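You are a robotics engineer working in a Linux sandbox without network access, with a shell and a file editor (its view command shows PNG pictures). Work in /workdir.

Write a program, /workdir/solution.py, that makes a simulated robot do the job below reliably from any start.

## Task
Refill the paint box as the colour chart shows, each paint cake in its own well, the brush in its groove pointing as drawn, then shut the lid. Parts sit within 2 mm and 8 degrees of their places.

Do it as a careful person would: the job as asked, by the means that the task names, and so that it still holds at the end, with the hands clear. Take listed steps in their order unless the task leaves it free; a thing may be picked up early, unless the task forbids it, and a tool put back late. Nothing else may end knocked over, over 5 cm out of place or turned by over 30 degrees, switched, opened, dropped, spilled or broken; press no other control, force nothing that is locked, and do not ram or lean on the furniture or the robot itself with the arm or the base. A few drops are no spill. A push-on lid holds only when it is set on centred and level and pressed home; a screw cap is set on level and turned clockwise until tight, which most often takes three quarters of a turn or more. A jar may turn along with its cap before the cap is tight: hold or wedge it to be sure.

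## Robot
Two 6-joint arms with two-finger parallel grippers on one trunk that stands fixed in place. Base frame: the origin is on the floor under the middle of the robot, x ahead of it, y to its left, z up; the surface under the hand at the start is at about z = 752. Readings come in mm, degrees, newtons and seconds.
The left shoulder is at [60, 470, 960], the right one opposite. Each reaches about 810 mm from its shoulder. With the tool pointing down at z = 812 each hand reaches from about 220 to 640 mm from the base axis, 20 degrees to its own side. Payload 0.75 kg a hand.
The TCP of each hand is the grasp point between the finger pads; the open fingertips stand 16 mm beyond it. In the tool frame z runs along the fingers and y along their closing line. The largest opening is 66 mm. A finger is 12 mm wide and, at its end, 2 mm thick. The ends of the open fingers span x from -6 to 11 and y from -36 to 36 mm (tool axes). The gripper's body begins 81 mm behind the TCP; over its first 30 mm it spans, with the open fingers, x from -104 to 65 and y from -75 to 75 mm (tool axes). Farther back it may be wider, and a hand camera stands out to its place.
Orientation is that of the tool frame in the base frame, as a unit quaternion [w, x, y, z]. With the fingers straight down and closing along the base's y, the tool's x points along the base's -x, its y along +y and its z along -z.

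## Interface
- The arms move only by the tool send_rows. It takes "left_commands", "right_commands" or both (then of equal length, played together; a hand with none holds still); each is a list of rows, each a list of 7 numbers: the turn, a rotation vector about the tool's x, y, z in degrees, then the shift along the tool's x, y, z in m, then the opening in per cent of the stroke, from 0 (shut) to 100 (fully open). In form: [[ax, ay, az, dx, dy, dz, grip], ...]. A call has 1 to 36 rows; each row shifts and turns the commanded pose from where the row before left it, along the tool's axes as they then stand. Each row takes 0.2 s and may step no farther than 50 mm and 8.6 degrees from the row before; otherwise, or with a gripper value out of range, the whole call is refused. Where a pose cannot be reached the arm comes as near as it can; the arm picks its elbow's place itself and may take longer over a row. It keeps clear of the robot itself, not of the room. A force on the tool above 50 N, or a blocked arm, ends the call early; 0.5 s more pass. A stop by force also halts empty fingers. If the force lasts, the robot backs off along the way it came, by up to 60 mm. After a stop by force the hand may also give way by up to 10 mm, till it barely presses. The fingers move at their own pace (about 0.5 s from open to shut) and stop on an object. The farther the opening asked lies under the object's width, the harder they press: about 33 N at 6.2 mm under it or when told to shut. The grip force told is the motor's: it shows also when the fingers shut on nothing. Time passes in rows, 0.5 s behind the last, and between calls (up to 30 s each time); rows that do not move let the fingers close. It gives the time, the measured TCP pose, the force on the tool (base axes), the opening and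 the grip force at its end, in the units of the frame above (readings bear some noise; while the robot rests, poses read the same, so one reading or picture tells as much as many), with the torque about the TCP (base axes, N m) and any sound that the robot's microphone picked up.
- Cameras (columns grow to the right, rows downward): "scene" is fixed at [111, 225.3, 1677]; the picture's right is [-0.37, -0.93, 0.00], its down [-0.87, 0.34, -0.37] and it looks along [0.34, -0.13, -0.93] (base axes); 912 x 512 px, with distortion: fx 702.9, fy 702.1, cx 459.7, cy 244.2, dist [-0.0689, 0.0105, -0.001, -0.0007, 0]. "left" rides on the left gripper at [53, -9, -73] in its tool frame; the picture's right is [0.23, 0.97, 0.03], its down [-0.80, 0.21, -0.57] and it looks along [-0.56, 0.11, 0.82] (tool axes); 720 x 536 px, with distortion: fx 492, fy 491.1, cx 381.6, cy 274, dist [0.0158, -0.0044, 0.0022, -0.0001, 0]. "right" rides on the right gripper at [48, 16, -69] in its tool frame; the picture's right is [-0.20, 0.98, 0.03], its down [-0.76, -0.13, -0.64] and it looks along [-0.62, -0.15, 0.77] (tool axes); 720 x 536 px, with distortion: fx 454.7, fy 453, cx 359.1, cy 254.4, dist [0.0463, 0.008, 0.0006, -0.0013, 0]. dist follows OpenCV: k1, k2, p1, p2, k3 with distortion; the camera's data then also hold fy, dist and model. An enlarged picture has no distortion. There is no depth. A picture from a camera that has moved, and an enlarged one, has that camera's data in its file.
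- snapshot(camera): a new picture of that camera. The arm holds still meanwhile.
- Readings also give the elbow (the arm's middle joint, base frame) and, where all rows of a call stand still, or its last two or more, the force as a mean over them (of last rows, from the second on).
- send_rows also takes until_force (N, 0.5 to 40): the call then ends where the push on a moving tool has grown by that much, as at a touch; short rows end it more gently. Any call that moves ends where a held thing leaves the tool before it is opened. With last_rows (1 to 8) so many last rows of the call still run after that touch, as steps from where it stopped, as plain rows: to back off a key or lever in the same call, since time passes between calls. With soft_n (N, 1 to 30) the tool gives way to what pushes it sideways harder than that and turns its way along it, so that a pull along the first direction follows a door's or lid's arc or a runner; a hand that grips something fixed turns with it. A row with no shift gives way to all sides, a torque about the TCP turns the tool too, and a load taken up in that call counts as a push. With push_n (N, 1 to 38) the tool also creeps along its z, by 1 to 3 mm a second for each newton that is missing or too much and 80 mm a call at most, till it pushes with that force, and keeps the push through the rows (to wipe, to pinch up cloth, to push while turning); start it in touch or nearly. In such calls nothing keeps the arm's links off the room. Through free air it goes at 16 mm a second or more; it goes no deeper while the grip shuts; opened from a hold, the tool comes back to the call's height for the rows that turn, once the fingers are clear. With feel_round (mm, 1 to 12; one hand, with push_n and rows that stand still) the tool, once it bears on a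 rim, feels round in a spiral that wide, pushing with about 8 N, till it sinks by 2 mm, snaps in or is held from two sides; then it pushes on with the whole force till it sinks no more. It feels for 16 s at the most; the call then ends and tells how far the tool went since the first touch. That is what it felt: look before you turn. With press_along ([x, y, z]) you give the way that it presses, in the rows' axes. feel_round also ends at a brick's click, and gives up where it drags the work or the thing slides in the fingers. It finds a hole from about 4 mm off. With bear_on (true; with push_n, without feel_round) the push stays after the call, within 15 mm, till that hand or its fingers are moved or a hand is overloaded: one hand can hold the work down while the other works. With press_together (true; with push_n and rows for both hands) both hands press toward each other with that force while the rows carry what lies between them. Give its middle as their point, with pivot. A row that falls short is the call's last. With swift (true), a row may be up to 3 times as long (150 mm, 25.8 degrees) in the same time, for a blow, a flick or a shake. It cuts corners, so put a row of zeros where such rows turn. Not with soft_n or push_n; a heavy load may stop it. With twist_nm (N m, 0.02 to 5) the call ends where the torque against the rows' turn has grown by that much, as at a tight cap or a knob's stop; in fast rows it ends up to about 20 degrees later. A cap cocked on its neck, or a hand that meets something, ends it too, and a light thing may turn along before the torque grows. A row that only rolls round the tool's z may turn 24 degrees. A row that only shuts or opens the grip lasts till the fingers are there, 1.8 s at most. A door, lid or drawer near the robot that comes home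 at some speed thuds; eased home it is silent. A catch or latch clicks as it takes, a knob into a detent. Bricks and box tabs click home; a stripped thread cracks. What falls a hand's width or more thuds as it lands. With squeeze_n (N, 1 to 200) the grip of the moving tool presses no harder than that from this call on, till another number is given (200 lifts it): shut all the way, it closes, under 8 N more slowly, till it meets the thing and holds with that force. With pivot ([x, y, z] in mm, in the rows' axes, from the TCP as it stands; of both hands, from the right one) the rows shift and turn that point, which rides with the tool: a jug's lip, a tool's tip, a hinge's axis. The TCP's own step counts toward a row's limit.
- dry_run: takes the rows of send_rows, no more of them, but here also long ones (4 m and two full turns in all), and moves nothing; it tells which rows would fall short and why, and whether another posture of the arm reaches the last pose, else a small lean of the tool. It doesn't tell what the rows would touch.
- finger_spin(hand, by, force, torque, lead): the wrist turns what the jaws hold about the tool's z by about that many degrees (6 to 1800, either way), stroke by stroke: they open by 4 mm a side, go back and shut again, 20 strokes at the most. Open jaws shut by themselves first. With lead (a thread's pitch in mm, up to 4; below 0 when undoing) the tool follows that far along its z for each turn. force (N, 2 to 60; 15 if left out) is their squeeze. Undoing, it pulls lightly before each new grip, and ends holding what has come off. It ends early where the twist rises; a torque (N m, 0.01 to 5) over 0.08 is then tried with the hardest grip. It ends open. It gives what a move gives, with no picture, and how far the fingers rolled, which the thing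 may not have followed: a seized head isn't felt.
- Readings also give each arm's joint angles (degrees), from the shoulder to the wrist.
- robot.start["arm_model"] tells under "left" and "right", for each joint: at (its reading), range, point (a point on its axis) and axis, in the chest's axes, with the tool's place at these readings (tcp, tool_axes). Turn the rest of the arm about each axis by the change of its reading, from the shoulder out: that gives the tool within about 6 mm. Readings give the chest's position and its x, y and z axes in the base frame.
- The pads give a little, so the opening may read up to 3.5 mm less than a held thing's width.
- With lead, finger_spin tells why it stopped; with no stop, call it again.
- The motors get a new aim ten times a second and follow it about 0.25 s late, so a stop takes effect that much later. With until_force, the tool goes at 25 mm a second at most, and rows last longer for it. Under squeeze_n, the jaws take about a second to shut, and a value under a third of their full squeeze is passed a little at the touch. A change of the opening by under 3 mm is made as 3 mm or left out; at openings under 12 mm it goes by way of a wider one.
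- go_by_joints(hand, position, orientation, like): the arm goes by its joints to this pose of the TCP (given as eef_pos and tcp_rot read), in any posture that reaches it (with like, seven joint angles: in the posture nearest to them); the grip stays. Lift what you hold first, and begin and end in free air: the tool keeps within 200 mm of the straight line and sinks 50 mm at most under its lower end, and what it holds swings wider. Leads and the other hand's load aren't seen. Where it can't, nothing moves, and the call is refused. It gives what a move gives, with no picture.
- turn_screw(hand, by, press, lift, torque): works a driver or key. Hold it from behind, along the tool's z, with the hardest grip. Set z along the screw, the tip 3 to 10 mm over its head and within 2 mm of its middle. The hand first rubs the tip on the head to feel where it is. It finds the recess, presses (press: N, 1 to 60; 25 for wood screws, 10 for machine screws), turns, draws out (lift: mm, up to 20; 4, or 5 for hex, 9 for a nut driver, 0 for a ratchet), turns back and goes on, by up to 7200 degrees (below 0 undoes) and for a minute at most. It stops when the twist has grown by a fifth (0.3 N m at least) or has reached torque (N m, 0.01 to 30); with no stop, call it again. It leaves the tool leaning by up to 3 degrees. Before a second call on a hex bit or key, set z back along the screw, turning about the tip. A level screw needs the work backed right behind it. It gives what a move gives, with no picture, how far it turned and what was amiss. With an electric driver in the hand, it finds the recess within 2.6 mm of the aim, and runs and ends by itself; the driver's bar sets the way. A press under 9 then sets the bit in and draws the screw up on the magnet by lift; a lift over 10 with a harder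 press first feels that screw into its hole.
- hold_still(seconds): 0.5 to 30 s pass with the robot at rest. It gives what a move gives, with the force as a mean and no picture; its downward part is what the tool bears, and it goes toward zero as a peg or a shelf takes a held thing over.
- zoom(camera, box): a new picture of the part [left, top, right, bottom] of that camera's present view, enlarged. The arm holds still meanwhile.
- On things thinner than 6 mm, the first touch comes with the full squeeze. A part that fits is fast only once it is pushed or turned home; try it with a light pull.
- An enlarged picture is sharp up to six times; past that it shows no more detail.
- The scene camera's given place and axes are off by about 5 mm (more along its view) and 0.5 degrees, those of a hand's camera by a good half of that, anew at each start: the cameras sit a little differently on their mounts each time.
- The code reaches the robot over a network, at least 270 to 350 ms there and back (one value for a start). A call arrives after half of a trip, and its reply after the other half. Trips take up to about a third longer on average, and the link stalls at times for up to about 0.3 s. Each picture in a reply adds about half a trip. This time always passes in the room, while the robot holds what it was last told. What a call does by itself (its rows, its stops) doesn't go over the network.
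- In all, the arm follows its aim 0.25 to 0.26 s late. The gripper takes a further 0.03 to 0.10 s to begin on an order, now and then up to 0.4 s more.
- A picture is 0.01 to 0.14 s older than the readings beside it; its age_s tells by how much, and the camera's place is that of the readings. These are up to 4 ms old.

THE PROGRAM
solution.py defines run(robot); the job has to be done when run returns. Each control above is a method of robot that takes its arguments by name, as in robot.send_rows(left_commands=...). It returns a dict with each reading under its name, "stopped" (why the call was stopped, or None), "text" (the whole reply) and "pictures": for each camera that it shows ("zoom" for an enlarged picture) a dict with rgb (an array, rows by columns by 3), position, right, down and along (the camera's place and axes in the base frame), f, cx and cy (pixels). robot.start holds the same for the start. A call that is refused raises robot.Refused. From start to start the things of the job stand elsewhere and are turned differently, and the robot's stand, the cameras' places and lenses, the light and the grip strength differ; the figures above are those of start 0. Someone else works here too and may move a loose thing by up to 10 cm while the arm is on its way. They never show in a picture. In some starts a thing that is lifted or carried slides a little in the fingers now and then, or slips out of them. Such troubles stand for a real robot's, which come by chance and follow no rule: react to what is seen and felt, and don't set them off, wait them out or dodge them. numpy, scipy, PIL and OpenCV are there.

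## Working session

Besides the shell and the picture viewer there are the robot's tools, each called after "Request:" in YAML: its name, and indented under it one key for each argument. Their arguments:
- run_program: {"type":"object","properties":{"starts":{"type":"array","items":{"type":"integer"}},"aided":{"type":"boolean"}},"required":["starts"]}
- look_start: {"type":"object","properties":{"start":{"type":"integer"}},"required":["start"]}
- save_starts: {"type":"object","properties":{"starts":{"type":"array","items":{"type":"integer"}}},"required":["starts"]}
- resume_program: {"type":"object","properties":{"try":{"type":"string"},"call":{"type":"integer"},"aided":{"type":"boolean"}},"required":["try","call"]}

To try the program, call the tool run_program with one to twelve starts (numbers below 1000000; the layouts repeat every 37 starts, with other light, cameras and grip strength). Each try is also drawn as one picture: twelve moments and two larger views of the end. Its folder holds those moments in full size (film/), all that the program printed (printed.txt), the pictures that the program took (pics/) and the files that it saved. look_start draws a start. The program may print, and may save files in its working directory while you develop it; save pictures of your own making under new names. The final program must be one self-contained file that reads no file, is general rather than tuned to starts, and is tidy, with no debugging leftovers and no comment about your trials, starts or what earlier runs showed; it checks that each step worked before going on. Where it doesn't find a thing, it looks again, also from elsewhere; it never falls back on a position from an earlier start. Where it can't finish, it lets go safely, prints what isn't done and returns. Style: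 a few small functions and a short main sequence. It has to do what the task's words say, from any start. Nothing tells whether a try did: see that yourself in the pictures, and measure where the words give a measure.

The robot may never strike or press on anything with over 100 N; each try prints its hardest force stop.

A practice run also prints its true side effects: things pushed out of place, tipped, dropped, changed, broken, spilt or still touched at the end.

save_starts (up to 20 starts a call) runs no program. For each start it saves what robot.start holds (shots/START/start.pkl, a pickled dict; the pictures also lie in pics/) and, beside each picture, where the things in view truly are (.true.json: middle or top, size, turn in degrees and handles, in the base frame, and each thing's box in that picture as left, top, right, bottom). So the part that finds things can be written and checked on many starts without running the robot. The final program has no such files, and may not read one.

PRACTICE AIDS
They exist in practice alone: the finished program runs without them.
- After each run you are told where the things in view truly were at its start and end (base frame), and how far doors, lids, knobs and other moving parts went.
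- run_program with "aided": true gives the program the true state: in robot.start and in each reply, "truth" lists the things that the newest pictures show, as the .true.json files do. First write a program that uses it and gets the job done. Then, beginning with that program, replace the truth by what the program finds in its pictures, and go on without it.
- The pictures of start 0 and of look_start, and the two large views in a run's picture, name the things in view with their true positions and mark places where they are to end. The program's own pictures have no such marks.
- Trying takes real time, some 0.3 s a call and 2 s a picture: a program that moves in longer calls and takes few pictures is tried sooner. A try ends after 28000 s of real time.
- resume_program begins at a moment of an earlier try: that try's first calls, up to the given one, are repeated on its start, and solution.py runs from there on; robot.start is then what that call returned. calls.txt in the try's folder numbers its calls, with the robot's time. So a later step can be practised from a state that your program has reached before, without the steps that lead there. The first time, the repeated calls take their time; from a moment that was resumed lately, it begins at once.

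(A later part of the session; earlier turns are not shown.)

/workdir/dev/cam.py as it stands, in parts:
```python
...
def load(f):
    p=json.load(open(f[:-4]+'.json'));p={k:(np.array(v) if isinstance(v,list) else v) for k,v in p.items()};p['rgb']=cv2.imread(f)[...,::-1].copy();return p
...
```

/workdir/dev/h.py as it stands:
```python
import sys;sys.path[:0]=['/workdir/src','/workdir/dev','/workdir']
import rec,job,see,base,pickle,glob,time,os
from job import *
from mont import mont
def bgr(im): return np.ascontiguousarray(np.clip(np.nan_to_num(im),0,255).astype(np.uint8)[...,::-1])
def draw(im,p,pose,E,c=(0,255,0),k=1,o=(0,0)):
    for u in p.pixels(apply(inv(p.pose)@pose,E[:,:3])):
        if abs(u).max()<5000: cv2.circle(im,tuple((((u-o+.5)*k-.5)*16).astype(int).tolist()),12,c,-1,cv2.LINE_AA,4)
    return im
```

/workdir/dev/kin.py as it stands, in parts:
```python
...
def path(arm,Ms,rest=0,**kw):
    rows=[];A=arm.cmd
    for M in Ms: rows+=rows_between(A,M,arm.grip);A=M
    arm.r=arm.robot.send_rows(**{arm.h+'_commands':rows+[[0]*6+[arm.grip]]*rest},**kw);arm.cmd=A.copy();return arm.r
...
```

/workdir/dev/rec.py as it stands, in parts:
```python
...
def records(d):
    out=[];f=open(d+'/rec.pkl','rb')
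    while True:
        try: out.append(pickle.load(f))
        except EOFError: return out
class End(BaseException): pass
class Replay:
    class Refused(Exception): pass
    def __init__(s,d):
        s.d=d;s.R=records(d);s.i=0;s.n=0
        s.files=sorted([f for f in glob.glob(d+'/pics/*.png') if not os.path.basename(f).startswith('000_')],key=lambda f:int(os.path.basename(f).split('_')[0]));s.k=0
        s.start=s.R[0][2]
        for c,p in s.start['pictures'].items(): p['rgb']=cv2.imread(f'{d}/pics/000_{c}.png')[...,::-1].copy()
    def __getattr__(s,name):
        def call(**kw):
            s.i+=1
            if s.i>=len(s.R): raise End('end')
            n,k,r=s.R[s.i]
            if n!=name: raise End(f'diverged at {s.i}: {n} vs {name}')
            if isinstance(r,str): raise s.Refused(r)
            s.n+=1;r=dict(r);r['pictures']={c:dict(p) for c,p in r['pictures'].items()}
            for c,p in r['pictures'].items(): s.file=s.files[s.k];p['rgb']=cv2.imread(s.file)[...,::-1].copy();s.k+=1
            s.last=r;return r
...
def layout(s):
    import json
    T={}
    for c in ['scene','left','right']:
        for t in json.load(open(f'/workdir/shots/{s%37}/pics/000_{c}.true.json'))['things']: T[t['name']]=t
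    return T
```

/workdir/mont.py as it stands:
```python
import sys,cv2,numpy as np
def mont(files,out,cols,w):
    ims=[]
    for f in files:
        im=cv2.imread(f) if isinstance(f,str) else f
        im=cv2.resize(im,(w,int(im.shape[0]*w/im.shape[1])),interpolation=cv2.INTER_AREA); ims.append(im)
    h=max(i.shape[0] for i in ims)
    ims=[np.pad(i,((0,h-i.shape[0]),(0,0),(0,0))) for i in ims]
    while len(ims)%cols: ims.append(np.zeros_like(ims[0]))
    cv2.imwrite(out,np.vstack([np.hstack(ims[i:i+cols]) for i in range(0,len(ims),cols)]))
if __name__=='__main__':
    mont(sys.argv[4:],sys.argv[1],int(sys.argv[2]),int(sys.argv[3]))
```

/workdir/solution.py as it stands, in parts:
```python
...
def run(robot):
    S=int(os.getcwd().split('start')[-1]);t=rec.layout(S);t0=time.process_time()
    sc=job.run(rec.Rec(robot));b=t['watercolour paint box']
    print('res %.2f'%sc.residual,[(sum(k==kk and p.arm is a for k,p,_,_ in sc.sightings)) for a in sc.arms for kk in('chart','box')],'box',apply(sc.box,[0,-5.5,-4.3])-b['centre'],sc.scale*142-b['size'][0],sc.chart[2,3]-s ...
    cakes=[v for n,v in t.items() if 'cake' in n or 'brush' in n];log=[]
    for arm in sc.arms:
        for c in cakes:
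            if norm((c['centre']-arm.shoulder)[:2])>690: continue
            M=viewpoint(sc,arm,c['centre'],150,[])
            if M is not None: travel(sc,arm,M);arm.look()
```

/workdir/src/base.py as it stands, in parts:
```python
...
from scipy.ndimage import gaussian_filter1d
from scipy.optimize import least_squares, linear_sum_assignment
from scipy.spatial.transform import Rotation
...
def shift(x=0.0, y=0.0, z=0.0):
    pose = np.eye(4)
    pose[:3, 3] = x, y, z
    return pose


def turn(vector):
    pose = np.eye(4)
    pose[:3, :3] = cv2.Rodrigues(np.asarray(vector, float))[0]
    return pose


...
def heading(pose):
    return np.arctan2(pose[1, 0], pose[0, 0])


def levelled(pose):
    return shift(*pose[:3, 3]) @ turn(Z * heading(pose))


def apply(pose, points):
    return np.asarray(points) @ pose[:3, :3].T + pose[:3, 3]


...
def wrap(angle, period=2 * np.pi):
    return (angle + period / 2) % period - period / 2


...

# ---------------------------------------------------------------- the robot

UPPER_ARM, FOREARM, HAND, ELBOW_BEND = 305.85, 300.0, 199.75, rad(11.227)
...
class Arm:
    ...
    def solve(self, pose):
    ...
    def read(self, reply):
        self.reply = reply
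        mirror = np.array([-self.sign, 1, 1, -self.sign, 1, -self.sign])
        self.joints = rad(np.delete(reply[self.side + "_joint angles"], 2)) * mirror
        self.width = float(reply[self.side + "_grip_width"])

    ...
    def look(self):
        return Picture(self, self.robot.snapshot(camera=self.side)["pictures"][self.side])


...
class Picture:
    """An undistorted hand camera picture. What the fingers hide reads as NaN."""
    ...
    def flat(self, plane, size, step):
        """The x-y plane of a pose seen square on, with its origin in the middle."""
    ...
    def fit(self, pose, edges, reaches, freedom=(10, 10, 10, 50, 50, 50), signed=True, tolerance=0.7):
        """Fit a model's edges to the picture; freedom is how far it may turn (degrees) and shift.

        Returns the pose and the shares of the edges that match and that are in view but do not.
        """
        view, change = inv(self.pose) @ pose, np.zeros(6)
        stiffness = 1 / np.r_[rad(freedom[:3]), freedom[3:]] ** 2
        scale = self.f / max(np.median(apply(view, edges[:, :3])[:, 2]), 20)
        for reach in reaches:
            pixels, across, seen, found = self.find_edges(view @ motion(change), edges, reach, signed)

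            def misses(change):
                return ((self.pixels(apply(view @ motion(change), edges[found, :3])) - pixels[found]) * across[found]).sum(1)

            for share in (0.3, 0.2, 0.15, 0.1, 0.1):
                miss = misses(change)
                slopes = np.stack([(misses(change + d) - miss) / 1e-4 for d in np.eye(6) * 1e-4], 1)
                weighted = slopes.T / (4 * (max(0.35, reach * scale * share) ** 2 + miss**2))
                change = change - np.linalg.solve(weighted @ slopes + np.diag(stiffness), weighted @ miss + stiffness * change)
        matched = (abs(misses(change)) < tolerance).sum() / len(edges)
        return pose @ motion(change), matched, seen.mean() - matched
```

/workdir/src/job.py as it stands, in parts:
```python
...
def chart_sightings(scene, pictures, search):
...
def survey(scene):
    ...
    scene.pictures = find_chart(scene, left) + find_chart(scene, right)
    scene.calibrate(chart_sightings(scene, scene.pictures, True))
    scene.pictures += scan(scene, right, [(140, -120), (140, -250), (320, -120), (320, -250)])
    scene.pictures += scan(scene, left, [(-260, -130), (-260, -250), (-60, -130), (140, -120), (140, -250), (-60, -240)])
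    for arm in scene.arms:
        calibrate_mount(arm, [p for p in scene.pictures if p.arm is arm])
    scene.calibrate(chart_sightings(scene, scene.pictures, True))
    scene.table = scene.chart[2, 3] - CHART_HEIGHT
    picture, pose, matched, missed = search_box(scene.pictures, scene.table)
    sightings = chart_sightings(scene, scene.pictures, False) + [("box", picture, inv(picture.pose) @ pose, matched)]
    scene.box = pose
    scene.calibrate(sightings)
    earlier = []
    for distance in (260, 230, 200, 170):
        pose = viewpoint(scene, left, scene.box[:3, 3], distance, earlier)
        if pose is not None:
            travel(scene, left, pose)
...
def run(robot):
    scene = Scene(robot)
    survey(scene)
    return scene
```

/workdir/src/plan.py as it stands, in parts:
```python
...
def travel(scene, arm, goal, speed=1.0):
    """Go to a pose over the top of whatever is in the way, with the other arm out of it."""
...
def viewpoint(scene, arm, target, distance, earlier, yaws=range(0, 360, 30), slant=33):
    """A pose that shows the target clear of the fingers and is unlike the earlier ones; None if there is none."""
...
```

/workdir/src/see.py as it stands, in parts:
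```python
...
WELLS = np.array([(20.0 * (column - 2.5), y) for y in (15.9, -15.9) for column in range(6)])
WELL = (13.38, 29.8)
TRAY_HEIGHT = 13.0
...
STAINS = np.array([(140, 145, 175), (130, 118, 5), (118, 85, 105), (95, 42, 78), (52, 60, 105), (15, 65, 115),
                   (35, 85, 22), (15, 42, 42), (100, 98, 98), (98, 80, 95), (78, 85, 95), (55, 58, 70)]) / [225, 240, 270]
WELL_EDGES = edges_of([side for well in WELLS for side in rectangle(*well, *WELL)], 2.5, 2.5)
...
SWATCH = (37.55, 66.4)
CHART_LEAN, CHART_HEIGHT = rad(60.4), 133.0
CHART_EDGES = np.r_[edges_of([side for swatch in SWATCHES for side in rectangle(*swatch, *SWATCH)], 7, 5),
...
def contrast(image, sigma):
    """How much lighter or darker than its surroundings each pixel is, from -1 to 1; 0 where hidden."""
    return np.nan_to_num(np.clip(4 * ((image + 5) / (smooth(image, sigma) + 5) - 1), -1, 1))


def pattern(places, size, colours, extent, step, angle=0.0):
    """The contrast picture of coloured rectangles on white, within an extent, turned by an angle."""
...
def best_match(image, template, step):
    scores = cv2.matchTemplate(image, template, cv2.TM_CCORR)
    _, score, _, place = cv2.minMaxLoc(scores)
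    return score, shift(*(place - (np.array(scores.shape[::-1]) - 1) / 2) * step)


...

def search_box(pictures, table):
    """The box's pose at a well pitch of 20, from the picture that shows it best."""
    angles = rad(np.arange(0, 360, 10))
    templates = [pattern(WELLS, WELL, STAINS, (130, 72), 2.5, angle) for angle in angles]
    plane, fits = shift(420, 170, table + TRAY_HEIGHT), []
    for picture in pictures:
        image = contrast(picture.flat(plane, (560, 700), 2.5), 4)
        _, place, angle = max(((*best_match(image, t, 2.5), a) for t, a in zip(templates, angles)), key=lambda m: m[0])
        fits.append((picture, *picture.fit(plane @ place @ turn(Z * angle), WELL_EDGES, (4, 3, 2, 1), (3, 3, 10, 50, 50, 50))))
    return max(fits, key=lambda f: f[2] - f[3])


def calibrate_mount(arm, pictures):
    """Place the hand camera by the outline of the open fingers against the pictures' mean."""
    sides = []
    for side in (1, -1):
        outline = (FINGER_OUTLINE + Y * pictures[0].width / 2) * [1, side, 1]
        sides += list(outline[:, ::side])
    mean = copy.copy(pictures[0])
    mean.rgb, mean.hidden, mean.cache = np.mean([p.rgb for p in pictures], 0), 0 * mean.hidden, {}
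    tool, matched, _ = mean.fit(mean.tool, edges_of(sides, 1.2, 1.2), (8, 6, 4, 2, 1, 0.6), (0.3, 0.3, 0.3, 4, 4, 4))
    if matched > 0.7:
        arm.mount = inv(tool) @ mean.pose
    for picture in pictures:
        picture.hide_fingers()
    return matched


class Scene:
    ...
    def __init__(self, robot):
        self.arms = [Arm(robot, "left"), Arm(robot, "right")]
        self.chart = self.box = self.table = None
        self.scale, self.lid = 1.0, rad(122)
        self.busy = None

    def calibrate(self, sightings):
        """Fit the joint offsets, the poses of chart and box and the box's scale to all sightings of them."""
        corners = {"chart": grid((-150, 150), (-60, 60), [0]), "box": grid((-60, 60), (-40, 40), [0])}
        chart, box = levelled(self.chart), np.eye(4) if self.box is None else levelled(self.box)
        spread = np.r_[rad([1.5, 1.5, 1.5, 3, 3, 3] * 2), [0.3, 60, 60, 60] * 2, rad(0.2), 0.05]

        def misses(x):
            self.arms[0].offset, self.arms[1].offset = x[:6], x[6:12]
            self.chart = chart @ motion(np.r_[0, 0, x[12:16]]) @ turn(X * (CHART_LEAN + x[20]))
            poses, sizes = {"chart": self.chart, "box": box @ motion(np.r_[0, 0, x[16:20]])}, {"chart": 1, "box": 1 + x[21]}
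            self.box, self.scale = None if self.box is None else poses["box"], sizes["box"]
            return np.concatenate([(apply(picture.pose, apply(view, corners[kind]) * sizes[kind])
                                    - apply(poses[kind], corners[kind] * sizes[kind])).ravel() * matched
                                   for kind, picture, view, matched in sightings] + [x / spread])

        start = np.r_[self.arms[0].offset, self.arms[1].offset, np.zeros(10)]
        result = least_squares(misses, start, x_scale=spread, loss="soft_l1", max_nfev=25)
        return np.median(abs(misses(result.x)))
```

Request:
run_program:
  starts: [7,34,10,1,29,33,5,15]
  aided: true

```text
start 7: the program ran to its end; ended at 184 s after 84 calls; force stops 0; side effects: none; picture: runs/014_start7/film.png
truly, at the start (base frame, mm): watercolour paint box middle [305.0, 38.0, 763.0], turned 81.0 degrees; light green paint cake middle [270.0, -204.0, 758.0], turned 171.0 degrees; white paint cake middle [349.0, -255.0, 758.0], turned 62.0 degrees; dark green paint cake middle [299.0, -289.0, 758.0], turned -117.0 degrees; yellow paint cake middle [201.0, -247.0, 758.0], turned 115.0 degrees; ochre paint cake middle [229.0, -157.0, 758.0], turned 166.0 degrees; scarlet paint cake middle [232.0, -92.0, 758.0], turned -170.0 degrees; light brown paint cake middle [323.0, -71.0, 758.0], turned 17.0 degrees; crimson paint cake middle [302.0, -229.0, 758.0], turned -24.0 degrees; dark brown paint cake middle [338.0, -146.0, 758.0], turned -162.0 degrees; bright blue paint cake middle [276.0, -70.0, 758.0], turned 170.0 degrees; black paint cake middle [287.0, -126.0, 758.0], turned 177.0 degrees; dark blue paint cake middle [349.0, -209.0, 758.0], turned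 -115.0 degrees; pocket paintbrush middle [376.0, 319.0, 757.0], turned 105.0 degrees; paint box lid middle [380.0, 26.0, 811.0], turned to 122.0 degrees (shut 0.0, open 122.0); colour chart middle [512.0, 27.0, 890.0], turned -98.0 degrees
truly, at the end (base frame, mm): watercolour paint box middle [307.0, 36.0, 763.0], turned 83.0 degrees; light green paint cake middle [270.0, -204.0, 758.0], turned 171.0 degrees; white paint cake middle [349.0, -255.0, 758.0], turned 62.0 degrees; dark green paint cake middle [299.0, -289.0, 758.0], turned -117.0 degrees; yellow paint cake middle [201.0, -247.0, 758.0], turned 115.0 degrees; ochre paint cake middle [229.0, -157.0, 758.0], turned 166.0 degrees; scarlet paint cake middle [232.0, -92.0, 758.0], turned -170.0 degrees; light brown paint cake middle [323.0, -71.0, 758.0], turned 17.0 degrees; crimson paint cake middle [302.0, -229.0, 758.0], turned -24.0 degrees; dark brown paint cake middle [338.0, -146.0, 758.0], turned -162.0 degrees; bright blue paint cake middle [276.0, -70.0, 758.0], turned 170.0 degrees; black paint cake middle [287.0, -126.0, 758.0], turned 177.0 degrees; dark blue paint cake middle [349.0, -209.0, 758.0], turned -115.0 degrees; pocket paintbrush middle [376.0, 319.0, 757.0], turned 105.0 degrees; sponge middle [484.0, -393.0, 772.0]; paint box lid middle [383.0, 27.0, 811.0], turned to 122.0 degrees (shut 0.0, open 122.0)
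truly, parts that move: paint box lid turns from 0 (shut) to 122 (open) degrees: 122 at the start, 122 to 122 on the way, 122 at the end
res 0.22 [9, 8, 6, 1] box [11.00 -8.62  8.16] -1.2748485740354738 133.34959570992964 cpu 11.66141

start 34: the program ran to its end; ended at 228 s after 98 calls; force stops 0; side effects: none; picture: runs/014_start34/film.png
truly, at the start (base frame, mm): watercolour paint box middle [363.0, 312.0, 761.0], turned 89.0 degrees; light green paint cake middle [391.0, 100.0, 756.0], turned 55.0 degrees; white paint cake middle [379.0, 177.0, 756.0], turned -98.0 degrees; dark green paint cake middle [435.0, 189.0, 756.0], turned 19.0 degrees; yellow paint cake middle [365.0, 9.0, 756.0], turned -124.0 degrees; ochre paint cake middle [463.0, 101.0, 756.0], turned 74.0 degrees; scarlet paint cake middle [287.0, 163.0, 756.0], turned 111.0 degrees; light brown paint cake middle [402.0, -33.0, 756.0], turned 171.0 degrees; crimson paint cake middle [415.0, 40.0, 756.0], turned -161.0 degrees; dark brown paint cake middle [503.0, 71.0, 756.0], turned -52.0 degrees; bright blue paint cake middle [350.0, 142.0, 756.0], turned 94.0 degrees; black paint cake middle [358.0, -56.0, 756.0], turned -30.0 degrees; dark blue paint cake middle [305.0, 75.0, 756.0], turned -135.0 degrees; pocket paintbrush middle [253.0, 472.0, 755.0], turned 138.0 degrees; paint box lid middle [436.0, 311.0, 808.0], turned to 122.0 degrees (shut 0.0, open 122.0); colour chart middle [538.0, 339.0, 888.0], turned -80.0 degrees
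truly, at the end (base frame, mm): watercolour paint box middle [340.0, 407.0, 761.0], turned 72.0 degrees; light green paint cake middle [391.0, 100.0, 756.0], turned 55.0 degrees; white paint cake middle [379.0, 177.0, 756.0], turned -98.0 degrees; dark green paint cake middle [435.0, 189.0, 756.0], turned 19.0 degrees; yellow paint cake middle [365.0, 9.0, 756.0], turned -124.0 degrees; ochre paint cake middle [463.0, 101.0, 756.0], turned 74.0 degrees; scarlet paint cake middle [287.0, 163.0, 756.0], turned 111.0 degrees; light brown paint cake middle [402.0, -33.0, 756.0], turned 171.0 degrees; crimson paint cake middle [415.0, 40.0, 756.0], turned -161.0 degrees; bright blue paint cake middle [350.0, 142.0, 756.0], turned 94.0 degrees; black paint cake middle [358.0, -56.0, 756.0], turned -30.0 degrees; dark blue paint cake middle [305.0, 75.0, 756.0], turned -135.0 degrees; pocket paintbrush middle [253.0, 472.0, 755.0], turned 138.0 degrees; paint box lid middle [410.0, 385.0, 808.0], turned to 122.0 degrees (shut 0.0, open 122.0); sponge middle [628.0, -59.0, 770.0]; colour chart middle [538.0, 339.0, 888.0], turned -80.0 degrees
truly, parts that move: paint box lid turns from 0 (shut) to 122 (open) degrees: 122 at the start, 122 to 122 on the way, 122 at the end
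res 0.34 [9, 13, 4, 4] box [ 4.77 -4.17  4.55] 0.7339666957614952 137.4109896923485 cpu 16.578195116

start 10: the program ran to its end; ended at 177 s after 77 calls; force stops 0; side effects: none; picture: runs/014_start10/film.png
truly, at the start (base frame, mm): watercolour paint box middle [539.0, 110.0, 757.0], turned -114.0 degrees; light green paint cake middle [492.0, -142.0, 752.0], turned 54.0 degrees; white paint cake middle [377.0, -154.0, 752.0], turned 12.0 degrees; dark green paint cake middle [431.0, -56.0, 752.0], turned 174.0 degrees; yellow paint cake middle [495.0, -99.0, 752.0], turned 24.0 degrees; ochre paint cake middle [517.0, -207.0, 752.0], turned -59.0 degrees; scarlet paint cake middle [471.0, -41.0, 752.0], turned 152.0 degrees; light brown paint cake middle [360.0, -207.0, 752.0], turned 174.0 degrees; crimson paint cake middle [469.0, -218.0, 752.0], turned -107.0 degrees; dark brown paint cake middle [447.0, -114.0, 752.0], turned 88.0 degrees; bright blue paint cake middle [518.0, -44.0, 752.0], turned 104.0 degrees; black paint cake middle [415.0, -213.0, 752.0], turned 45.0 degrees; dark blue paint cake middle [516.0, -281.0, 752.0], turned -86.0 degrees; pocket paintbrush middle [537.0, 235.0, 751.0], turned 147.0 degrees; paint box lid middle [472.0, 139.0, 803.0], turned to 122.0 degrees (shut 0.0, open 122.0); sponge middle [593.0, -447.0, 767.0]
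truly, at the end (base frame, mm): watercolour paint box middle [539.0, 110.0, 757.0], turned -114.0 degrees; light green paint cake middle [492.0, -142.0, 752.0], turned 54.0 degrees; white paint cake middle [377.0, -154.0, 752.0], turned 12.0 degrees; dark green paint cake middle [431.0, -56.0, 752.0], turned 174.0 degrees; yellow paint cake middle [495.0, -99.0, 752.0], turned 24.0 degrees; ochre paint cake middle [517.0, -207.0, 752.0], turned -59.0 degrees; scarlet paint cake middle [471.0, -41.0, 752.0], turned 152.0 degrees; light brown paint cake middle [360.0, -207.0, 752.0], turned 174.0 degrees; crimson paint cake middle [469.0, -218.0, 752.0], turned -107.0 degrees; dark brown paint cake middle [447.0, -114.0, 752.0], turned 88.0 degrees; bright blue paint cake middle [518.0, -44.0, 752.0], turned 104.0 degrees; black paint cake middle [415.0, -213.0, 752.0], turned 45.0 degrees; dark blue paint cake middle [516.0, -281.0, 752.0], turned -86.0 degrees; pocket paintbrush middle [537.0, 235.0, 751.0], turned 147.0 degrees; sponge middle [593.0, -447.0, 767.0]; flowered water mug middle [793.0, -290.0, 801.0], turned -123.0 degrees
truly, parts that move: paint box lid turns from 0 (shut) to 122 (open) degrees: 122 at the start, 122 to 122 on the way, 122 at the end
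res 0.19 [6, 11, 6, 6] box [ 3.43 -1.29  2.49] -0.42244676024580485 135.4838532022311 cpu 11.029292815

start 1: the program ran to its end; ended at 209 s after 92 calls; force stops 0; side effects: none; picture: runs/014_start1/film.png
truly, at the start (base frame, mm): watercolour paint box middle [348.0, 253.0, 752.0], turned 26.0 degrees; light green paint cake middle [350.0, 42.0, 746.0], turned 107.0 degrees; white paint cake middle [395.0, -15.0, 746.0], turned 70.0 degrees; dark green paint cake middle [449.0, -70.0, 746.0], turned -45.0 degrees; yellow paint cake middle [389.0, 80.0, 746.0], turned -27.0 degrees; ochre paint cake middle [451.0, 62.0, 746.0], turned 38.0 degrees; scarlet paint cake middle [514.0, 13.0, 746.0], turned -50.0 degrees; light brown paint cake middle [465.0, -6.0, 746.0], turned -17.0 degrees; crimson paint cake middle [403.0, -111.0, 746.0], turned 178.0 degrees; dark brown paint cake middle [539.0, -39.0, 746.0], turned 32.0 degrees; bright blue paint cake middle [500.0, -116.0, 746.0], turned 105.0 degrees; black paint cake middle [506.0, 51.0, 746.0], turned 143.0 degrees; dark blue paint cake middle [344.0, 101.0, 746.0], turned -128.0 degrees; pocket paintbrush middle [287.0, 490.0, 745.0], turned 147.0 degrees; paint box lid middle [382.0, 183.0, 801.0], turned to 122.0 degrees (shut 0.0, open 122.0); colour chart middle [573.0, 259.0, 878.0], turned -75.0 degrees
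truly, at the end (base frame, mm): watercolour paint box middle [348.0, 253.0, 752.0], turned 26.0 degrees; light green paint cake middle [350.0, 42.0, 746.0], turned 107.0 degrees; white paint cake middle [395.0, -15.0, 746.0], turned 70.0 degrees; yellow paint cake middle [389.0, 80.0, 746.0], turned -27.0 degrees; ochre paint cake middle [451.0, 62.0, 746.0], turned 38.0 degrees; crimson paint cake middle [403.0, -111.0, 746.0], turned 178.0 degrees; black paint cake middle [506.0, 51.0, 746.0], turned 143.0 degrees; dark blue paint cake middle [344.0, 101.0, 746.0], turned -128.0 degrees; pocket paintbrush middle [287.0, 490.0, 745.0], turned 147.0 degrees; paint box lid middle [382.0, 183.0, 801.0], turned to 122.0 degrees (shut 0.0, open 122.0); colour chart middle [573.0, 259.0, 878.0], turned -75.0 degrees; felt pen middle [563.0, 509.0, 750.0], turned -78.0 degrees; bauble card middle [504.0, 667.0, 743.0], turned -63.0 degrees; pencil middle [580.0, 566.0, 747.0], turned 2.0 degrees; plain gift card middle [427.0, 754.0, 743.0], turned -123.0 degrees; felt pen cap middle [610.0, 520.0, 750.0], turned -78.0 degrees
truly, parts that move: paint box lid turns from 0 (shut) to 122 (open) degrees: 122 at the start, 122 to 122 on the way, 122 at the end
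res 0.41 [8, 7, 6, 2] box [-5.35 -9.05 12.96] -4.3879988237689815 124.18958768032121 cpu 11.417082119

start 29: the program ran to its end; ended at 178 s after 78 calls; force stops 0; side effects: none; picture: runs/014_start29/film.png
truly, at the start (base frame, mm): watercolour paint box middle [426.0, 271.0, 752.0], turned -168.0 degrees; light green paint cake middle [487.0, 59.0, 747.0], turned 93.0 degrees; white paint cake middle [534.0, 164.0, 747.0], turned 29.0 degrees; dark green paint cake middle [504.0, 138.0, 747.0], turned 34.0 degrees; yellow paint cake middle [526.0, -69.0, 747.0], turned 178.0 degrees; ochre paint cake middle [520.0, 21.0, 747.0], turned 110.0 degrees; scarlet paint cake middle [399.0, 84.0, 747.0], turned -180.0 degrees; light brown paint cake middle [539.0, 75.0, 747.0], turned 81.0 degrees; crimson paint cake middle [576.0, 14.0, 747.0], turned 167.0 degrees; dark brown paint cake middle [442.0, 76.0, 747.0], turned -175.0 degrees; bright blue paint cake middle [460.0, -36.0, 747.0], turned 177.0 degrees; black paint cake middle [608.0, -17.0, 747.0], turned 95.0 degrees; dark blue paint cake middle [463.0, 126.0, 747.0], turned 49.0 degrees; pocket paintbrush middle [408.0, 416.0, 746.0], turned -117.0 degrees; paint box lid middle [411.0, 344.0, 799.0], turned to 122.0 degrees (shut 0.0, open 122.0); colour chart middle [631.0, 320.0, 879.0], turned -79.0 degrees
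truly, at the end (base frame, mm): watercolour paint box middle [426.0, 271.0, 752.0], turned -168.0 degrees; yellow paint cake middle [526.0, -69.0, 747.0], turned 178.0 degrees; ochre paint cake middle [520.0, 21.0, 747.0], turned 110.0 degrees; scarlet paint cake middle [399.0, 84.0, 747.0], turned -180.0 degrees; crimson paint cake middle [576.0, 14.0, 747.0], turned 167.0 degrees; dark brown paint cake middle [442.0, 76.0, 747.0], turned -175.0 degrees; bright blue paint cake middle [460.0, -36.0, 747.0], turned 177.0 degrees; dark blue paint cake middle [463.0, 126.0, 747.0], turned 49.0 degrees; pocket paintbrush middle [408.0, 416.0, 746.0], turned -117.0 degrees; sponge middle [745.0, -74.0, 761.0]; paint box lid middle [411.0, 344.0, 799.0], turned to 122.0 degrees (shut 0.0, open 122.0); colour chart middle [631.0, 320.0, 879.0], turned -79.0 degrees; felt pen middle [637.0, 571.0, 751.0], turned -81.0 degrees
truly, parts that move: paint box lid turns from 0 (shut) to 122 (open) degrees: 122 at the start, 122 to 122 on the way, 122 at the end
res 0.25 [9, 11, 4, 3] box [-4.05 -4.61 -0.91] 0.27719292821561226 134.99944856949583 cpu 11.221896158

start 33: the program ran to its end; ended at 187 s after 79 calls; force stops 0; side effects: none; picture: runs/014_start33/film.png
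truly, at the start (base frame, mm): watercolour paint box middle [369.0, 64.0, 763.0], turned -76.0 degrees; light green paint cake middle [367.0, -107.0, 757.0], turned -14.0 degrees; white paint cake middle [275.0, -49.0, 757.0], turned -70.0 degrees; dark green paint cake middle [302.0, -296.0, 757.0], turned 143.0 degrees; yellow paint cake middle [248.0, -151.0, 757.0], turned 75.0 degrees; ochre paint cake middle [269.0, -104.0, 757.0], turned -133.0 degrees; scarlet paint cake middle [365.0, -233.0, 757.0], turned 13.0 degrees; light brown paint cake middle [235.0, -238.0, 757.0], turned -70.0 degrees; crimson paint cake middle [359.0, -164.0, 757.0], turned -30.0 degrees; dark brown paint cake middle [338.0, -245.0, 757.0], turned -168.0 degrees; bright blue paint cake middle [260.0, -283.0, 757.0], turned 45.0 degrees; black paint cake middle [286.0, -201.0, 757.0], turned -64.0 degrees; dark blue paint cake middle [405.0, -235.0, 757.0], turned 89.0 degrees; pocket paintbrush middle [383.0, 294.0, 756.0], turned 22.0 degrees; paint box lid middle [292.0, 44.0, 812.0], turned to 122.0 degrees (shut 0.0, open 122.0); colour chart middle [548.0, -8.0, 889.0], turned -103.0 degrees
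truly, at the end (base frame, mm): watercolour paint box middle [369.0, 64.0, 763.0], turned -76.0 degrees; light green paint cake middle [367.0, -107.0, 757.0], turned -14.0 degrees; white paint cake middle [275.0, -49.0, 757.0], turned -70.0 degrees; dark green paint cake middle [302.0, -296.0, 757.0], turned 143.0 degrees; yellow paint cake middle [248.0, -151.0, 757.0], turned 75.0 degrees; ochre paint cake middle [269.0, -104.0, 757.0], turned -133.0 degrees; scarlet paint cake middle [365.0, -233.0, 757.0], turned 13.0 degrees; light brown paint cake middle [235.0, -238.0, 757.0], turned -70.0 degrees; crimson paint cake middle [359.0, -164.0, 757.0], turned -30.0 degrees; dark brown paint cake middle [338.0, -245.0, 757.0], turned -168.0 degrees; bright blue paint cake middle [260.0, -283.0, 757.0], turned 45.0 degrees; black paint cake middle [286.0, -201.0, 757.0], turned -64.0 degrees; dark blue paint cake middle [405.0, -235.0, 757.0], turned 89.0 degrees; pocket paintbrush middle [383.0, 294.0, 756.0], turned 22.0 degrees; sponge middle [492.0, -477.0, 771.0]; flowered water mug middle [640.0, -322.0, 806.0], turned -122.0 degrees
truly, parts that move: paint box lid turns from 0 (shut) to 122 (open) degrees: 122 at the start, 122 to 122 on the way, 122 at the end
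res 0.38 [8, 3, 3, 5] box [ -5.20 -14.93  22.03] -9.721148421787262 114.50674887152559 cpu 14.291236256

start 5: the program ran to its end; ended at 186 s after 83 calls; force stops 0; side effects: none; picture: runs/014_start5/film.png
truly, at the start (base frame, mm): watercolour paint box middle [533.0, 167.0, 760.0], turned 91.0 degrees; light green paint cake middle [518.0, -117.0, 755.0], turned 135.0 degrees; white paint cake middle [398.0, -106.0, 755.0], turned -171.0 degrees; dark green paint cake middle [483.0, -51.0, 755.0], turned 26.0 degrees; yellow paint cake middle [389.0, -185.0, 755.0], turned -41.0 degrees; ochre paint cake middle [509.0, -239.0, 755.0], turned -18.0 degrees; scarlet paint cake middle [432.0, -94.0, 755.0], turned 156.0 degrees; light brown paint cake middle [551.0, -55.0, 755.0], turned -153.0 degrees; crimson paint cake middle [541.0, -163.0, 755.0], turned 126.0 degrees; dark brown paint cake middle [470.0, -202.0, 755.0], turned 12.0 degrees; bright blue paint cake middle [420.0, -26.0, 755.0], turned -56.0 degrees; black paint cake middle [428.0, 39.0, 755.0], turned 64.0 degrees; dark blue paint cake middle [461.0, -156.0, 755.0], turned -19.0 degrees; pocket paintbrush middle [527.0, 341.0, 754.0], turned 24.0 degrees; paint box lid middle [610.0, 169.0, 808.0], turned to 122.0 degrees (shut 0.0, open 122.0); colour chart middle [715.0, 71.0, 886.0], turned -105.0 degrees
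truly, at the end (base frame, mm): watercolour paint box middle [533.0, 167.0, 760.0], turned 91.0 degrees; light green paint cake middle [518.0, -117.0, 755.0], turned 135.0 degrees; white paint cake middle [398.0, -106.0, 755.0], turned -171.0 degrees; dark green paint cake middle [483.0, -51.0, 755.0], turned 26.0 degrees; yellow paint cake middle [389.0, -185.0, 755.0], turned -41.0 degrees; ochre paint cake middle [509.0, -239.0, 755.0], turned -18.0 degrees; scarlet paint cake middle [432.0, -94.0, 755.0], turned 156.0 degrees; light brown paint cake middle [551.0, -55.0, 755.0], turned -153.0 degrees; crimson paint cake middle [541.0, -163.0, 755.0], turned 126.0 degrees; dark brown paint cake middle [470.0, -202.0, 755.0], turned 12.0 degrees; bright blue paint cake middle [420.0, -26.0, 755.0], turned -56.0 degrees; black paint cake middle [428.0, 39.0, 755.0], turned 64.0 degrees; dark blue paint cake middle [461.0, -156.0, 755.0], turned -19.0 degrees; pocket paintbrush middle [527.0, 341.0, 754.0], turned 24.0 degrees; sponge middle [625.0, -381.0, 768.0]; colour chart middle [715.0, 71.0, 886.0], turned -105.0 degrees
truly, parts that move: paint box lid turns from 0 (shut) to 122 (open) degrees: 122 at the start, 122 to 122 on the way, 122 at the end
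res 0.38 [9, 10, 6, 2] box [-15.62  -2.03  14.01] -5.41157518112567 123.35503022230432 cpu 11.667343542

start 15: the program ran to its end; ended at 220 s after 91 calls; force stops 0; side effects: none; picture: runs/014_start15/film.png
truly, at the start (base frame, mm): watercolour paint box middle [331.0, 146.0, 748.0], turned 147.0 degrees; light green paint cake middle [341.0, -88.0, 744.0], turned -128.0 degrees; white paint cake middle [360.0, -182.0, 744.0], turned 52.0 degrees; dark green paint cake middle [326.0, -201.0, 744.0], turned -166.0 degrees; yellow paint cake middle [229.0, -57.0, 744.0], turned -108.0 degrees; ochre paint cake middle [304.0, -163.0, 744.0], turned 160.0 degrees; scarlet paint cake middle [316.0, -47.0, 744.0], turned -12.0 degrees; light brown paint cake middle [261.0, 8.0, 744.0], turned -14.0 degrees; crimson paint cake middle [342.0, -122.0, 744.0], turned 62.0 degrees; dark brown paint cake middle [383.0, -27.0, 744.0], turned -18.0 degrees; bright blue paint cake middle [236.0, 65.0, 744.0], turned -137.0 degrees; black paint cake middle [296.0, 18.0, 744.0], turned -2.0 degrees; dark blue paint cake middle [341.0, 14.0, 744.0], turned -22.0 degrees; pocket paintbrush middle [266.0, 357.0, 742.0], turned 82.0 degrees; paint box lid middle [369.0, 205.0, 792.0], turned to 122.0 degrees (shut 0.0, open 122.0); colour chart middle [515.0, 129.0, 875.0], turned -96.0 degrees
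truly, at the end (base frame, mm): watercolour paint box middle [331.0, 146.0, 748.0], turned 147.0 degrees; light green paint cake middle [341.0, -88.0, 744.0], turned -128.0 degrees; white paint cake middle [360.0, -182.0, 744.0], turned 52.0 degrees; dark green paint cake middle [326.0, -201.0, 744.0], turned -166.0 degrees; yellow paint cake middle [229.0, -57.0, 744.0], turned -108.0 degrees; ochre paint cake middle [304.0, -163.0, 744.0], turned 160.0 degrees; scarlet paint cake middle [316.0, -47.0, 744.0], turned -12.0 degrees; light brown paint cake middle [261.0, 8.0, 744.0], turned -14.0 degrees; crimson paint cake middle [342.0, -122.0, 744.0], turned 62.0 degrees; dark brown paint cake middle [383.0, -27.0, 744.0], turned -18.0 degrees; bright blue paint cake middle [236.0, 65.0, 744.0], turned -137.0 degrees; black paint cake middle [296.0, 18.0, 744.0], turned -2.0 degrees; dark blue paint cake middle [341.0, 14.0, 744.0], turned -22.0 degrees; pocket paintbrush middle [266.0, 357.0, 742.0], turned 82.0 degrees; paint box lid middle [369.0, 205.0, 792.0], turned to 122.0 degrees (shut 0.0, open 122.0); colour chart middle [515.0, 129.0, 875.0], turned -96.0 degrees
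truly, parts that move: paint box lid turns from 0 (shut) to 122 (open) degrees: 122 at the start, 122 to 122 on the way, 122 at the end
res 0.20 [8, 8, 4, 4] box [9.12 9.22 0.21] 0.9035004195842191 136.1266163074721 cpu 11.963154707
```

```bash
cd /workdir && python - <<'E'
s=open('dev/rec.py').read()
s=s.replace('''            s.i+=1
            if s.i>=len(s.R): raise End('end')
            n,k,r=s.R[s.i]
            if n!=name: raise End(f'diverged at {s.i}: {n} vs {name}')
''','''            while True:
                s.i+=1
                if s.i>=len(s.R): raise End('end')
                n,k,r=s.R[s.i];pic=n in('snapshot','zoom')
                if pic==(name in('snapshot','zoom')): break
                if pic: s.i-=1;return s.lastmove
            if not pic and not isinstance(r,str): s.lastmove=r
''').replace("s.start=s.R[0][2]","s.start=s.lastmove=s.R[0][2]")
s+='''def changes(d,tol=2):
    last={}
    for i,(n,k,r) in enumerate(records(d)):
        if isinstance(r,str): continue
        if 'left_eef_pos' in r: mv=r
        for t in r.get('truth',[]):
            o=last.get(t['name']);last[t['name']]=(i,t)
            if o and (np.abs(np.subtract(o[1]['centre'],t['centre'])).max()>=tol): print(o[0],'->',i,t['name'],o[1]['centre'],t['centre'],t.get('yaw'),t.get('tilt'),'L',np.round(mv['left_eef_pos']),'R',np.round(mv['right_eef_pos']),mv['clock'])
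'''
open('dev/rec.py','w').write(s)
s=open('src/base.py').read()
s=s.replace("least_squares, ","")
s=s.replace('''# ---------------------------------------------------------------- the robot
''','''def robust_fit(misses, x, spread, widths):
    """Gauss-Newton steps that discount misses beyond each width in turn; x is expected within its spread of 0."""
    for width in widths:
        miss = misses(x)
        slopes = np.stack([(misses(x + step) - miss) / 1e-4 for step in np.eye(len(x)) * 1e-4], 1)
        weighted = slopes.T / (4 * (width**2 + miss**2))
        x = x - np.linalg.solve(weighted @ slopes + np.diag(1 / spread**2), weighted @ miss + x / spread**2)
    return x


# ---------------------------------------------------------------- the robot
''')
a=s.index("            for share in");b=s.index("        matched = (abs")
s=s[:a]+"            change = robust_fit(misses, change, spread, np.maximum(0.35, reach * scale * np.array([0.3, 0.2, 0.15, 0.1, 0.1])))\n"+s[b:]
s=s.replace("stiffness = 1 / np.r_[rad(freedom[:3]), freedom[3:]] ** 2","spread = np.r_[rad(freedom[:3]), freedom[3:]]")
open('src/base.py','w').write(s)
s=open('src/see.py').read()
s=s.replace(" + [x / spread])",")")
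s=s.replace('''        result = least_squares(misses, start, x_scale=spread, loss="soft_l1", max_nfev=25)
        return np.median(abs(misses(result.x)))''','''        return np.median(abs(misses(robust_fit(misses, start, spread, (5, 3, 2, 1, 0.5, 0.5, 0.4, 0.4)))))''')
s=s.replace("rad(60.4), 133.0","rad(60.4), 135.3")
open('src/see.py','w').write(s)
E
cat > t15.py <<'E'
import sys;sys.path.insert(0,'dev')
from h import *
rec.changes('runs/014_start34');rec.changes('runs/014_start7')
for s in (7,34,10,1,29,33,5,15):
    R=rec.Replay(f'runs/014_start{s}');sc=job.run(R);b=rec.layout(s)['watercolour paint box']
    print(s,'res %.2f'%sc.residual,[(sum(k==kk and p.arm is a for k,p,_,_ in sc.sightings)) for a in sc.arms for kk in('chart','box')],'box',apply(sc.box,[0,-5.5,-4.3])-b['centre'],np.array([sc.scale*142-b['size'][0],sc.chart[2,3]-sc.table,np.degrees(np.arccos(sc.chart[2,2]))]),*[np.degrees(a.offset).round(1) for a in sc.arms])
E
python t15.py | sed 's/\.00//g'
```

```text
55 -> 56 watercolour paint box [363.0, 312.0, 761.0] [340.0, 407.0, 761.0] 72.0 0 L [382 127 820] R [ 294 -464 1017] 138.4
55 -> 56 paint box lid [436.0, 311.0, 808.0] [410.0, 385.0, 808.0] None None L [382 127 820] R [ 294 -464 1017] 138.4
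49 -> 50 watercolour paint box [305.0, 38.0, 763.0] [309.0, 36.0, 769.0] 83.0 7 L [342 -37 822] R [ 311 -466 1020] 117.3
49 -> 50 paint box lid [380.0, 26.0, 811.0] [390.0, 26.0, 807.0] None None L [342 -37 822] R [ 311 -466 1020] 117.3
51 -> 52 watercolour paint box [309.0, 36.0, 769.0] [307.0, 36.0, 763.0] 83.0 0 L [ 334 -111  817] R [ 311 -466 1020] 122.4
51 -> 52 paint box lid [390.0, 26.0, 807.0] [383.0, 27.0, 811.0] None None L [ 334 -111  817] R [ 311 -466 1020] 122.4
7 res 0.18 [9, 8, 6, 1] box [-0.25 -5.81  4.67] [ -0.08 135.43  60.48] [-1.10  0.20 -0.70 -0 -1.30  0.30] [-0.90 -0.10 -0.10 -0.50  3.10 -1]
34 res 0.26 [9, 13, 4, 4] box [ 5.26 -2.17  4.26] [  0.42 136.96  60.47] [ 0.80 -0.30 -0.30 -2.50 -1.40  4.20] [ 0.20  0.30 -0.30 -2.20 -0.30  1]
10 res 0.19 [6, 11, 6, 6] box [ 3.57 -1.23  2.58] [ -0.34 135.66  60.42] [ 0.90 -0 -0.20 -2.20  0.20  1.70] [-0.20 -0.10  0  0.40 -0.50  0.10]
1 res 0.40 [8, 9, 6, 3] box [ -8.47 -11.87  16.47] [ -6.91 119.04  60.26] [ 0.30  0.10 -0.20 -2.10  0.10 -0.60] [ 0.60  0.30  0 -2.70  1.40  1.30]
29 res 0.19 [9, 11, 4, 3] box [-3.95 -4.49 -1.28] [  0.39 135.12  60.28] [-1.10  0.20  0.50  1.50 -0.40 -0] [ 1  0.30  0.60 -3.70  0.90  3]
33 res 0.24 [8, 4, 3, 5] box [ -7.60 -15.55  22.96] [ -9.89 114.20  60.38] [ 0.70 -0.40  0.50  0.30  1.30 -2.90] [-0.80  0.40 -0.40  3.70 -1.20  4.20]
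5 res 0.35 [9, 10, 6, 2] box [-15.39  -2.18  13.85] [ -5.10 123.77  60.34] [-0.60 -0.10  0.20  0.40 -0.20  1.60] [-0.90 -0.20  0.40  1.60  2.10 -2.30]
15 res 0.15 [8, 8, 4, 4] box [ 1.66 -1.01  0.58] [  0.66 135.39  60.27] [ 1.90 -0.10  0.30 -3.60 -0.10 -0.10] [ 1.70  0.80 -0.50 -3.80 -2.80 -0.50]
```

```bash
cd /workdir && python - <<'E'
s=open('src/see.py').read()
a=s.index("def search_box");b=s.index("def calibrate_mount")
s=s[:a]+'''def search_box(scene, picture, around, size, angles):
    """How well the wells' pattern shows near a pose; then the fitted pose and its shares of matched and missed edges."""
    step = 2.5 * scene.scale
    image = contrast(picture.flat(around, size, step), 4)
    score, place, angle = max(((*best_match(image, pattern(WELLS, WELL, scene.well_colours, (130, 72), 2.5, angle), step), angle)
                               for angle in rad(angles)), key=lambda match: match[0])
    edges = WELL_EDGES * scene.scale
    return score, *picture.fit(around @ place @ turn(Z * angle), edges, (4, 3, 2, 1), (2, 2, 10, 50, 50, 50))


'''+s[b:]
s=s.replace("        self.busy = None\n","        self.busy = None\n        self.well_colours = STAINS.copy()\n")
open('src/see.py','w').write(s)
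s=open('src/job.py').read()
a=s.index("    picture, pose, matched, missed = search_box");b=s.index("def run")
s=s[:a]+'''    anywhere = shift(420, 170, scene.table + TRAY_HEIGHT)
    fits = [search_box(scene, picture, anywhere, (560, 700), range(0, 360, 10)) for picture in scene.pictures]
    scene.fits = fits
    _, scene.box, _, _ = max(fits, key=lambda fit: fit[0] * fit[2])
    earlier = []
    for distance in (280, 240, 200, 180):
        pose = viewpoint(scene, left, scene.box[:3, 3], distance, earlier)
        if pose is not None:
            travel(scene, left, pose)
            earlier.append(pose)
            scene.pictures.append(left.look())
    sightings = chart_sightings(scene, scene.pictures, False)
    for picture in scene.pictures:
        _, pose, matched, missed = search_box(scene, picture, levelled(scene.box), (230, 170), [0])
        if matched > 0.4 and missed < 0.7 * matched:
            sightings.append(("box", picture, inv(picture.pose) @ pose, matched))
    scene.residual = scene.calibrate(sightings)
    scene.sightings = sightings
    scene.table = scene.box[2, 3] - TRAY_HEIGHT * scene.scale


'''+s[b:]
open('src/job.py','w').write(s)
E
cat > t15.py <<'E'
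import sys;sys.path.insert(0,'dev')
from h import *
for s in (7,34,10,1,29,33,5,15):
    R=rec.Replay(f'runs/014_start{s}');sc=job.run(R);b=rec.layout(s)['watercolour paint box']
    print(s,'res %.2f'%sc.residual,[(sum(k==kk and p.arm is a for k,p,_,_ in sc.sightings)) for a in sc.arms for kk in('chart','box')],'box',apply(sc.box,[0,-5.5,-4.3])-b['centre'],np.array([sc.scale*142-b['size'][0],sc.chart[2,3]-sc.table,np.degrees(wrap(heading(sc.box)-rad(b['yaw']-180)))]))
    print('    ',' | '.join('%.2f %.2f %.0f'%(f[0],f[2],np.degrees(wrap(heading(f[1])-rad(b['yaw']-180)))) for f in sorted(sc.fits,key=lambda f:-f[0]*f[2])[:9]))
    sc.near=[]
    try:
        while True:
            r=R.snapshot();(c,p),=r['pictures'].items();sc.near.append(Picture(sc.arms[c=='right'],p))
    except rec.End: pass
    for a in sc.arms: a.robot=None;a.reply=None
    for p in sc.pictures: p.cache={}
    pickle.dump(sc,open(f'v/scene{s}.pkl','wb'))
E
python t15.py | sed 's/\.00//g'
```

```text
7 res 0.16 [9, 9, 6, 1] box [-0.26 -5.87  4.39] [ -0.08 135.47  -0.94]
     0.76 0.99 -1 | 0.71 0.99 -1 | 0.69 0.85 179 | 0.54 0.72 179 | 0.39 0.47 -1 | 0.41 0.42 179 | 0.28 0.24 -1 | 0.25 0.26 0 | 0.23 0.23 -3
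34 res 0.26 [9, 13, 4, 3] box [ 5.28 -2.34  4.35] [  0.48 137.14   0.25]
     0.85 0.93 0 | 0.84 0.93 -180 | 0.84 0.91 0 | 0.77 0.93 0 | 0.71 0.93 0 | 0.70 0.92 -0 | 0.76 0.80 -180 | 0.51 0.88 0 | 0.61 0.71 0
10 res 0.18 [6, 11, 6, 6] box [ 3.61 -1.16  2.45] [ -0.32 135.73   0.48]
     0.78 0.99 1 | 0.77 0.97 1 | 0.75 0.99 1 | 0.76 0.97 1 | 0.72 0.98 1 | 0.72 0.93 0 | 0.69 0.93 0 | 0.59 0.74 3 | 0.55 0.75 -179
1 res 0.23 [8, 12, 6, 1] box [-2.09 -2.70 -0.58] [  0.69 134.59  -0.69]
     0.47 0.97 -1 | 0.47 0.98 -1 | 0.45 0.96 -1 | 0.45 0.94 179 | 0.43 0.83 179 | 0.41 0.83 179 | 0.43 0.76 -1 | 0.42 0.71 179 | 0.32 0.48 -1
29 res 0.20 [9, 11, 4, 3] box [-4.20 -4.88 -1.39] [  0.33 135.12  -1.04]
     0.76 0.98 -1 | 0.79 0.94 -1 | 0.78 0.93 -1 | 0.72 0.95 -1 | 0.75 0.89 -1 | 0.68 0.84 -0 | 0.66 0.83 -0 | 0.58 0.70 -1 | 0.44 0.50 -1
33 res 0.20 [8, 12, 3, 6] box [0.66 5.01 2.62] [  0.07 134.55   1.17]
     0.44 0.98 1 | 0.44 0.98 1 | 0.44 0.97 1 | 0.44 0.95 1 | 0.44 0.96 1 | 0.43 0.97 -179 | 0.45 0.92 1 | 0.42 0.96 1 | 0.43 0.91 1
5 res 0.28 [9, 13, 6, 4] box [-3.64 -1.66  2.66] [ -0.14 134.58  -0.06]
     0.72 0.97 -0 | 0.70 0.98 180 | 0.68 0.99 0 | 0.68 0.96 180 | 0.66 0.98 180 | 0.66 0.97 -0 | 0.67 0.93 -0 | 0.66 0.90 180 | 0.62 0.89 -180
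15 res 0.16 [8, 13, 4, 5] box [ 0.79 -1.23  0.21] [  0.63 135.10   0.80]
     0.67 0.99 1 | 0.68 0.97 1 | 0.66 0.98 1 | 0.65 0.98 1 | 0.66 0.94 1 | 0.65 0.95 1 | 0.63 0.93 1 | 0.58 0.93 1 | 0.57 0.88 1
```

```bash
cd /workdir && cat > t16.py <<'E'
import sys;sys.path.insert(0,'dev')
from h import *
ims=[]
for s in (7,34,1,33):
    sc=pickle.load(open(f'v/scene{s}.pkl','rb'))
    pl=levelled(sc.chart)@shift(200,-170,0);pl[2,3]=sc.table+5
    F=[p.flat(pl,(400,280),1) for p in sc.pictures]
    for i in np.argsort([-np.isfinite(f).mean() for f in F])[:4]: ims.append(bgr(F[i][::-1]))
mont(ims,'v/a.png',4,400)
E
python t16.py
```

```text
(no output)
```

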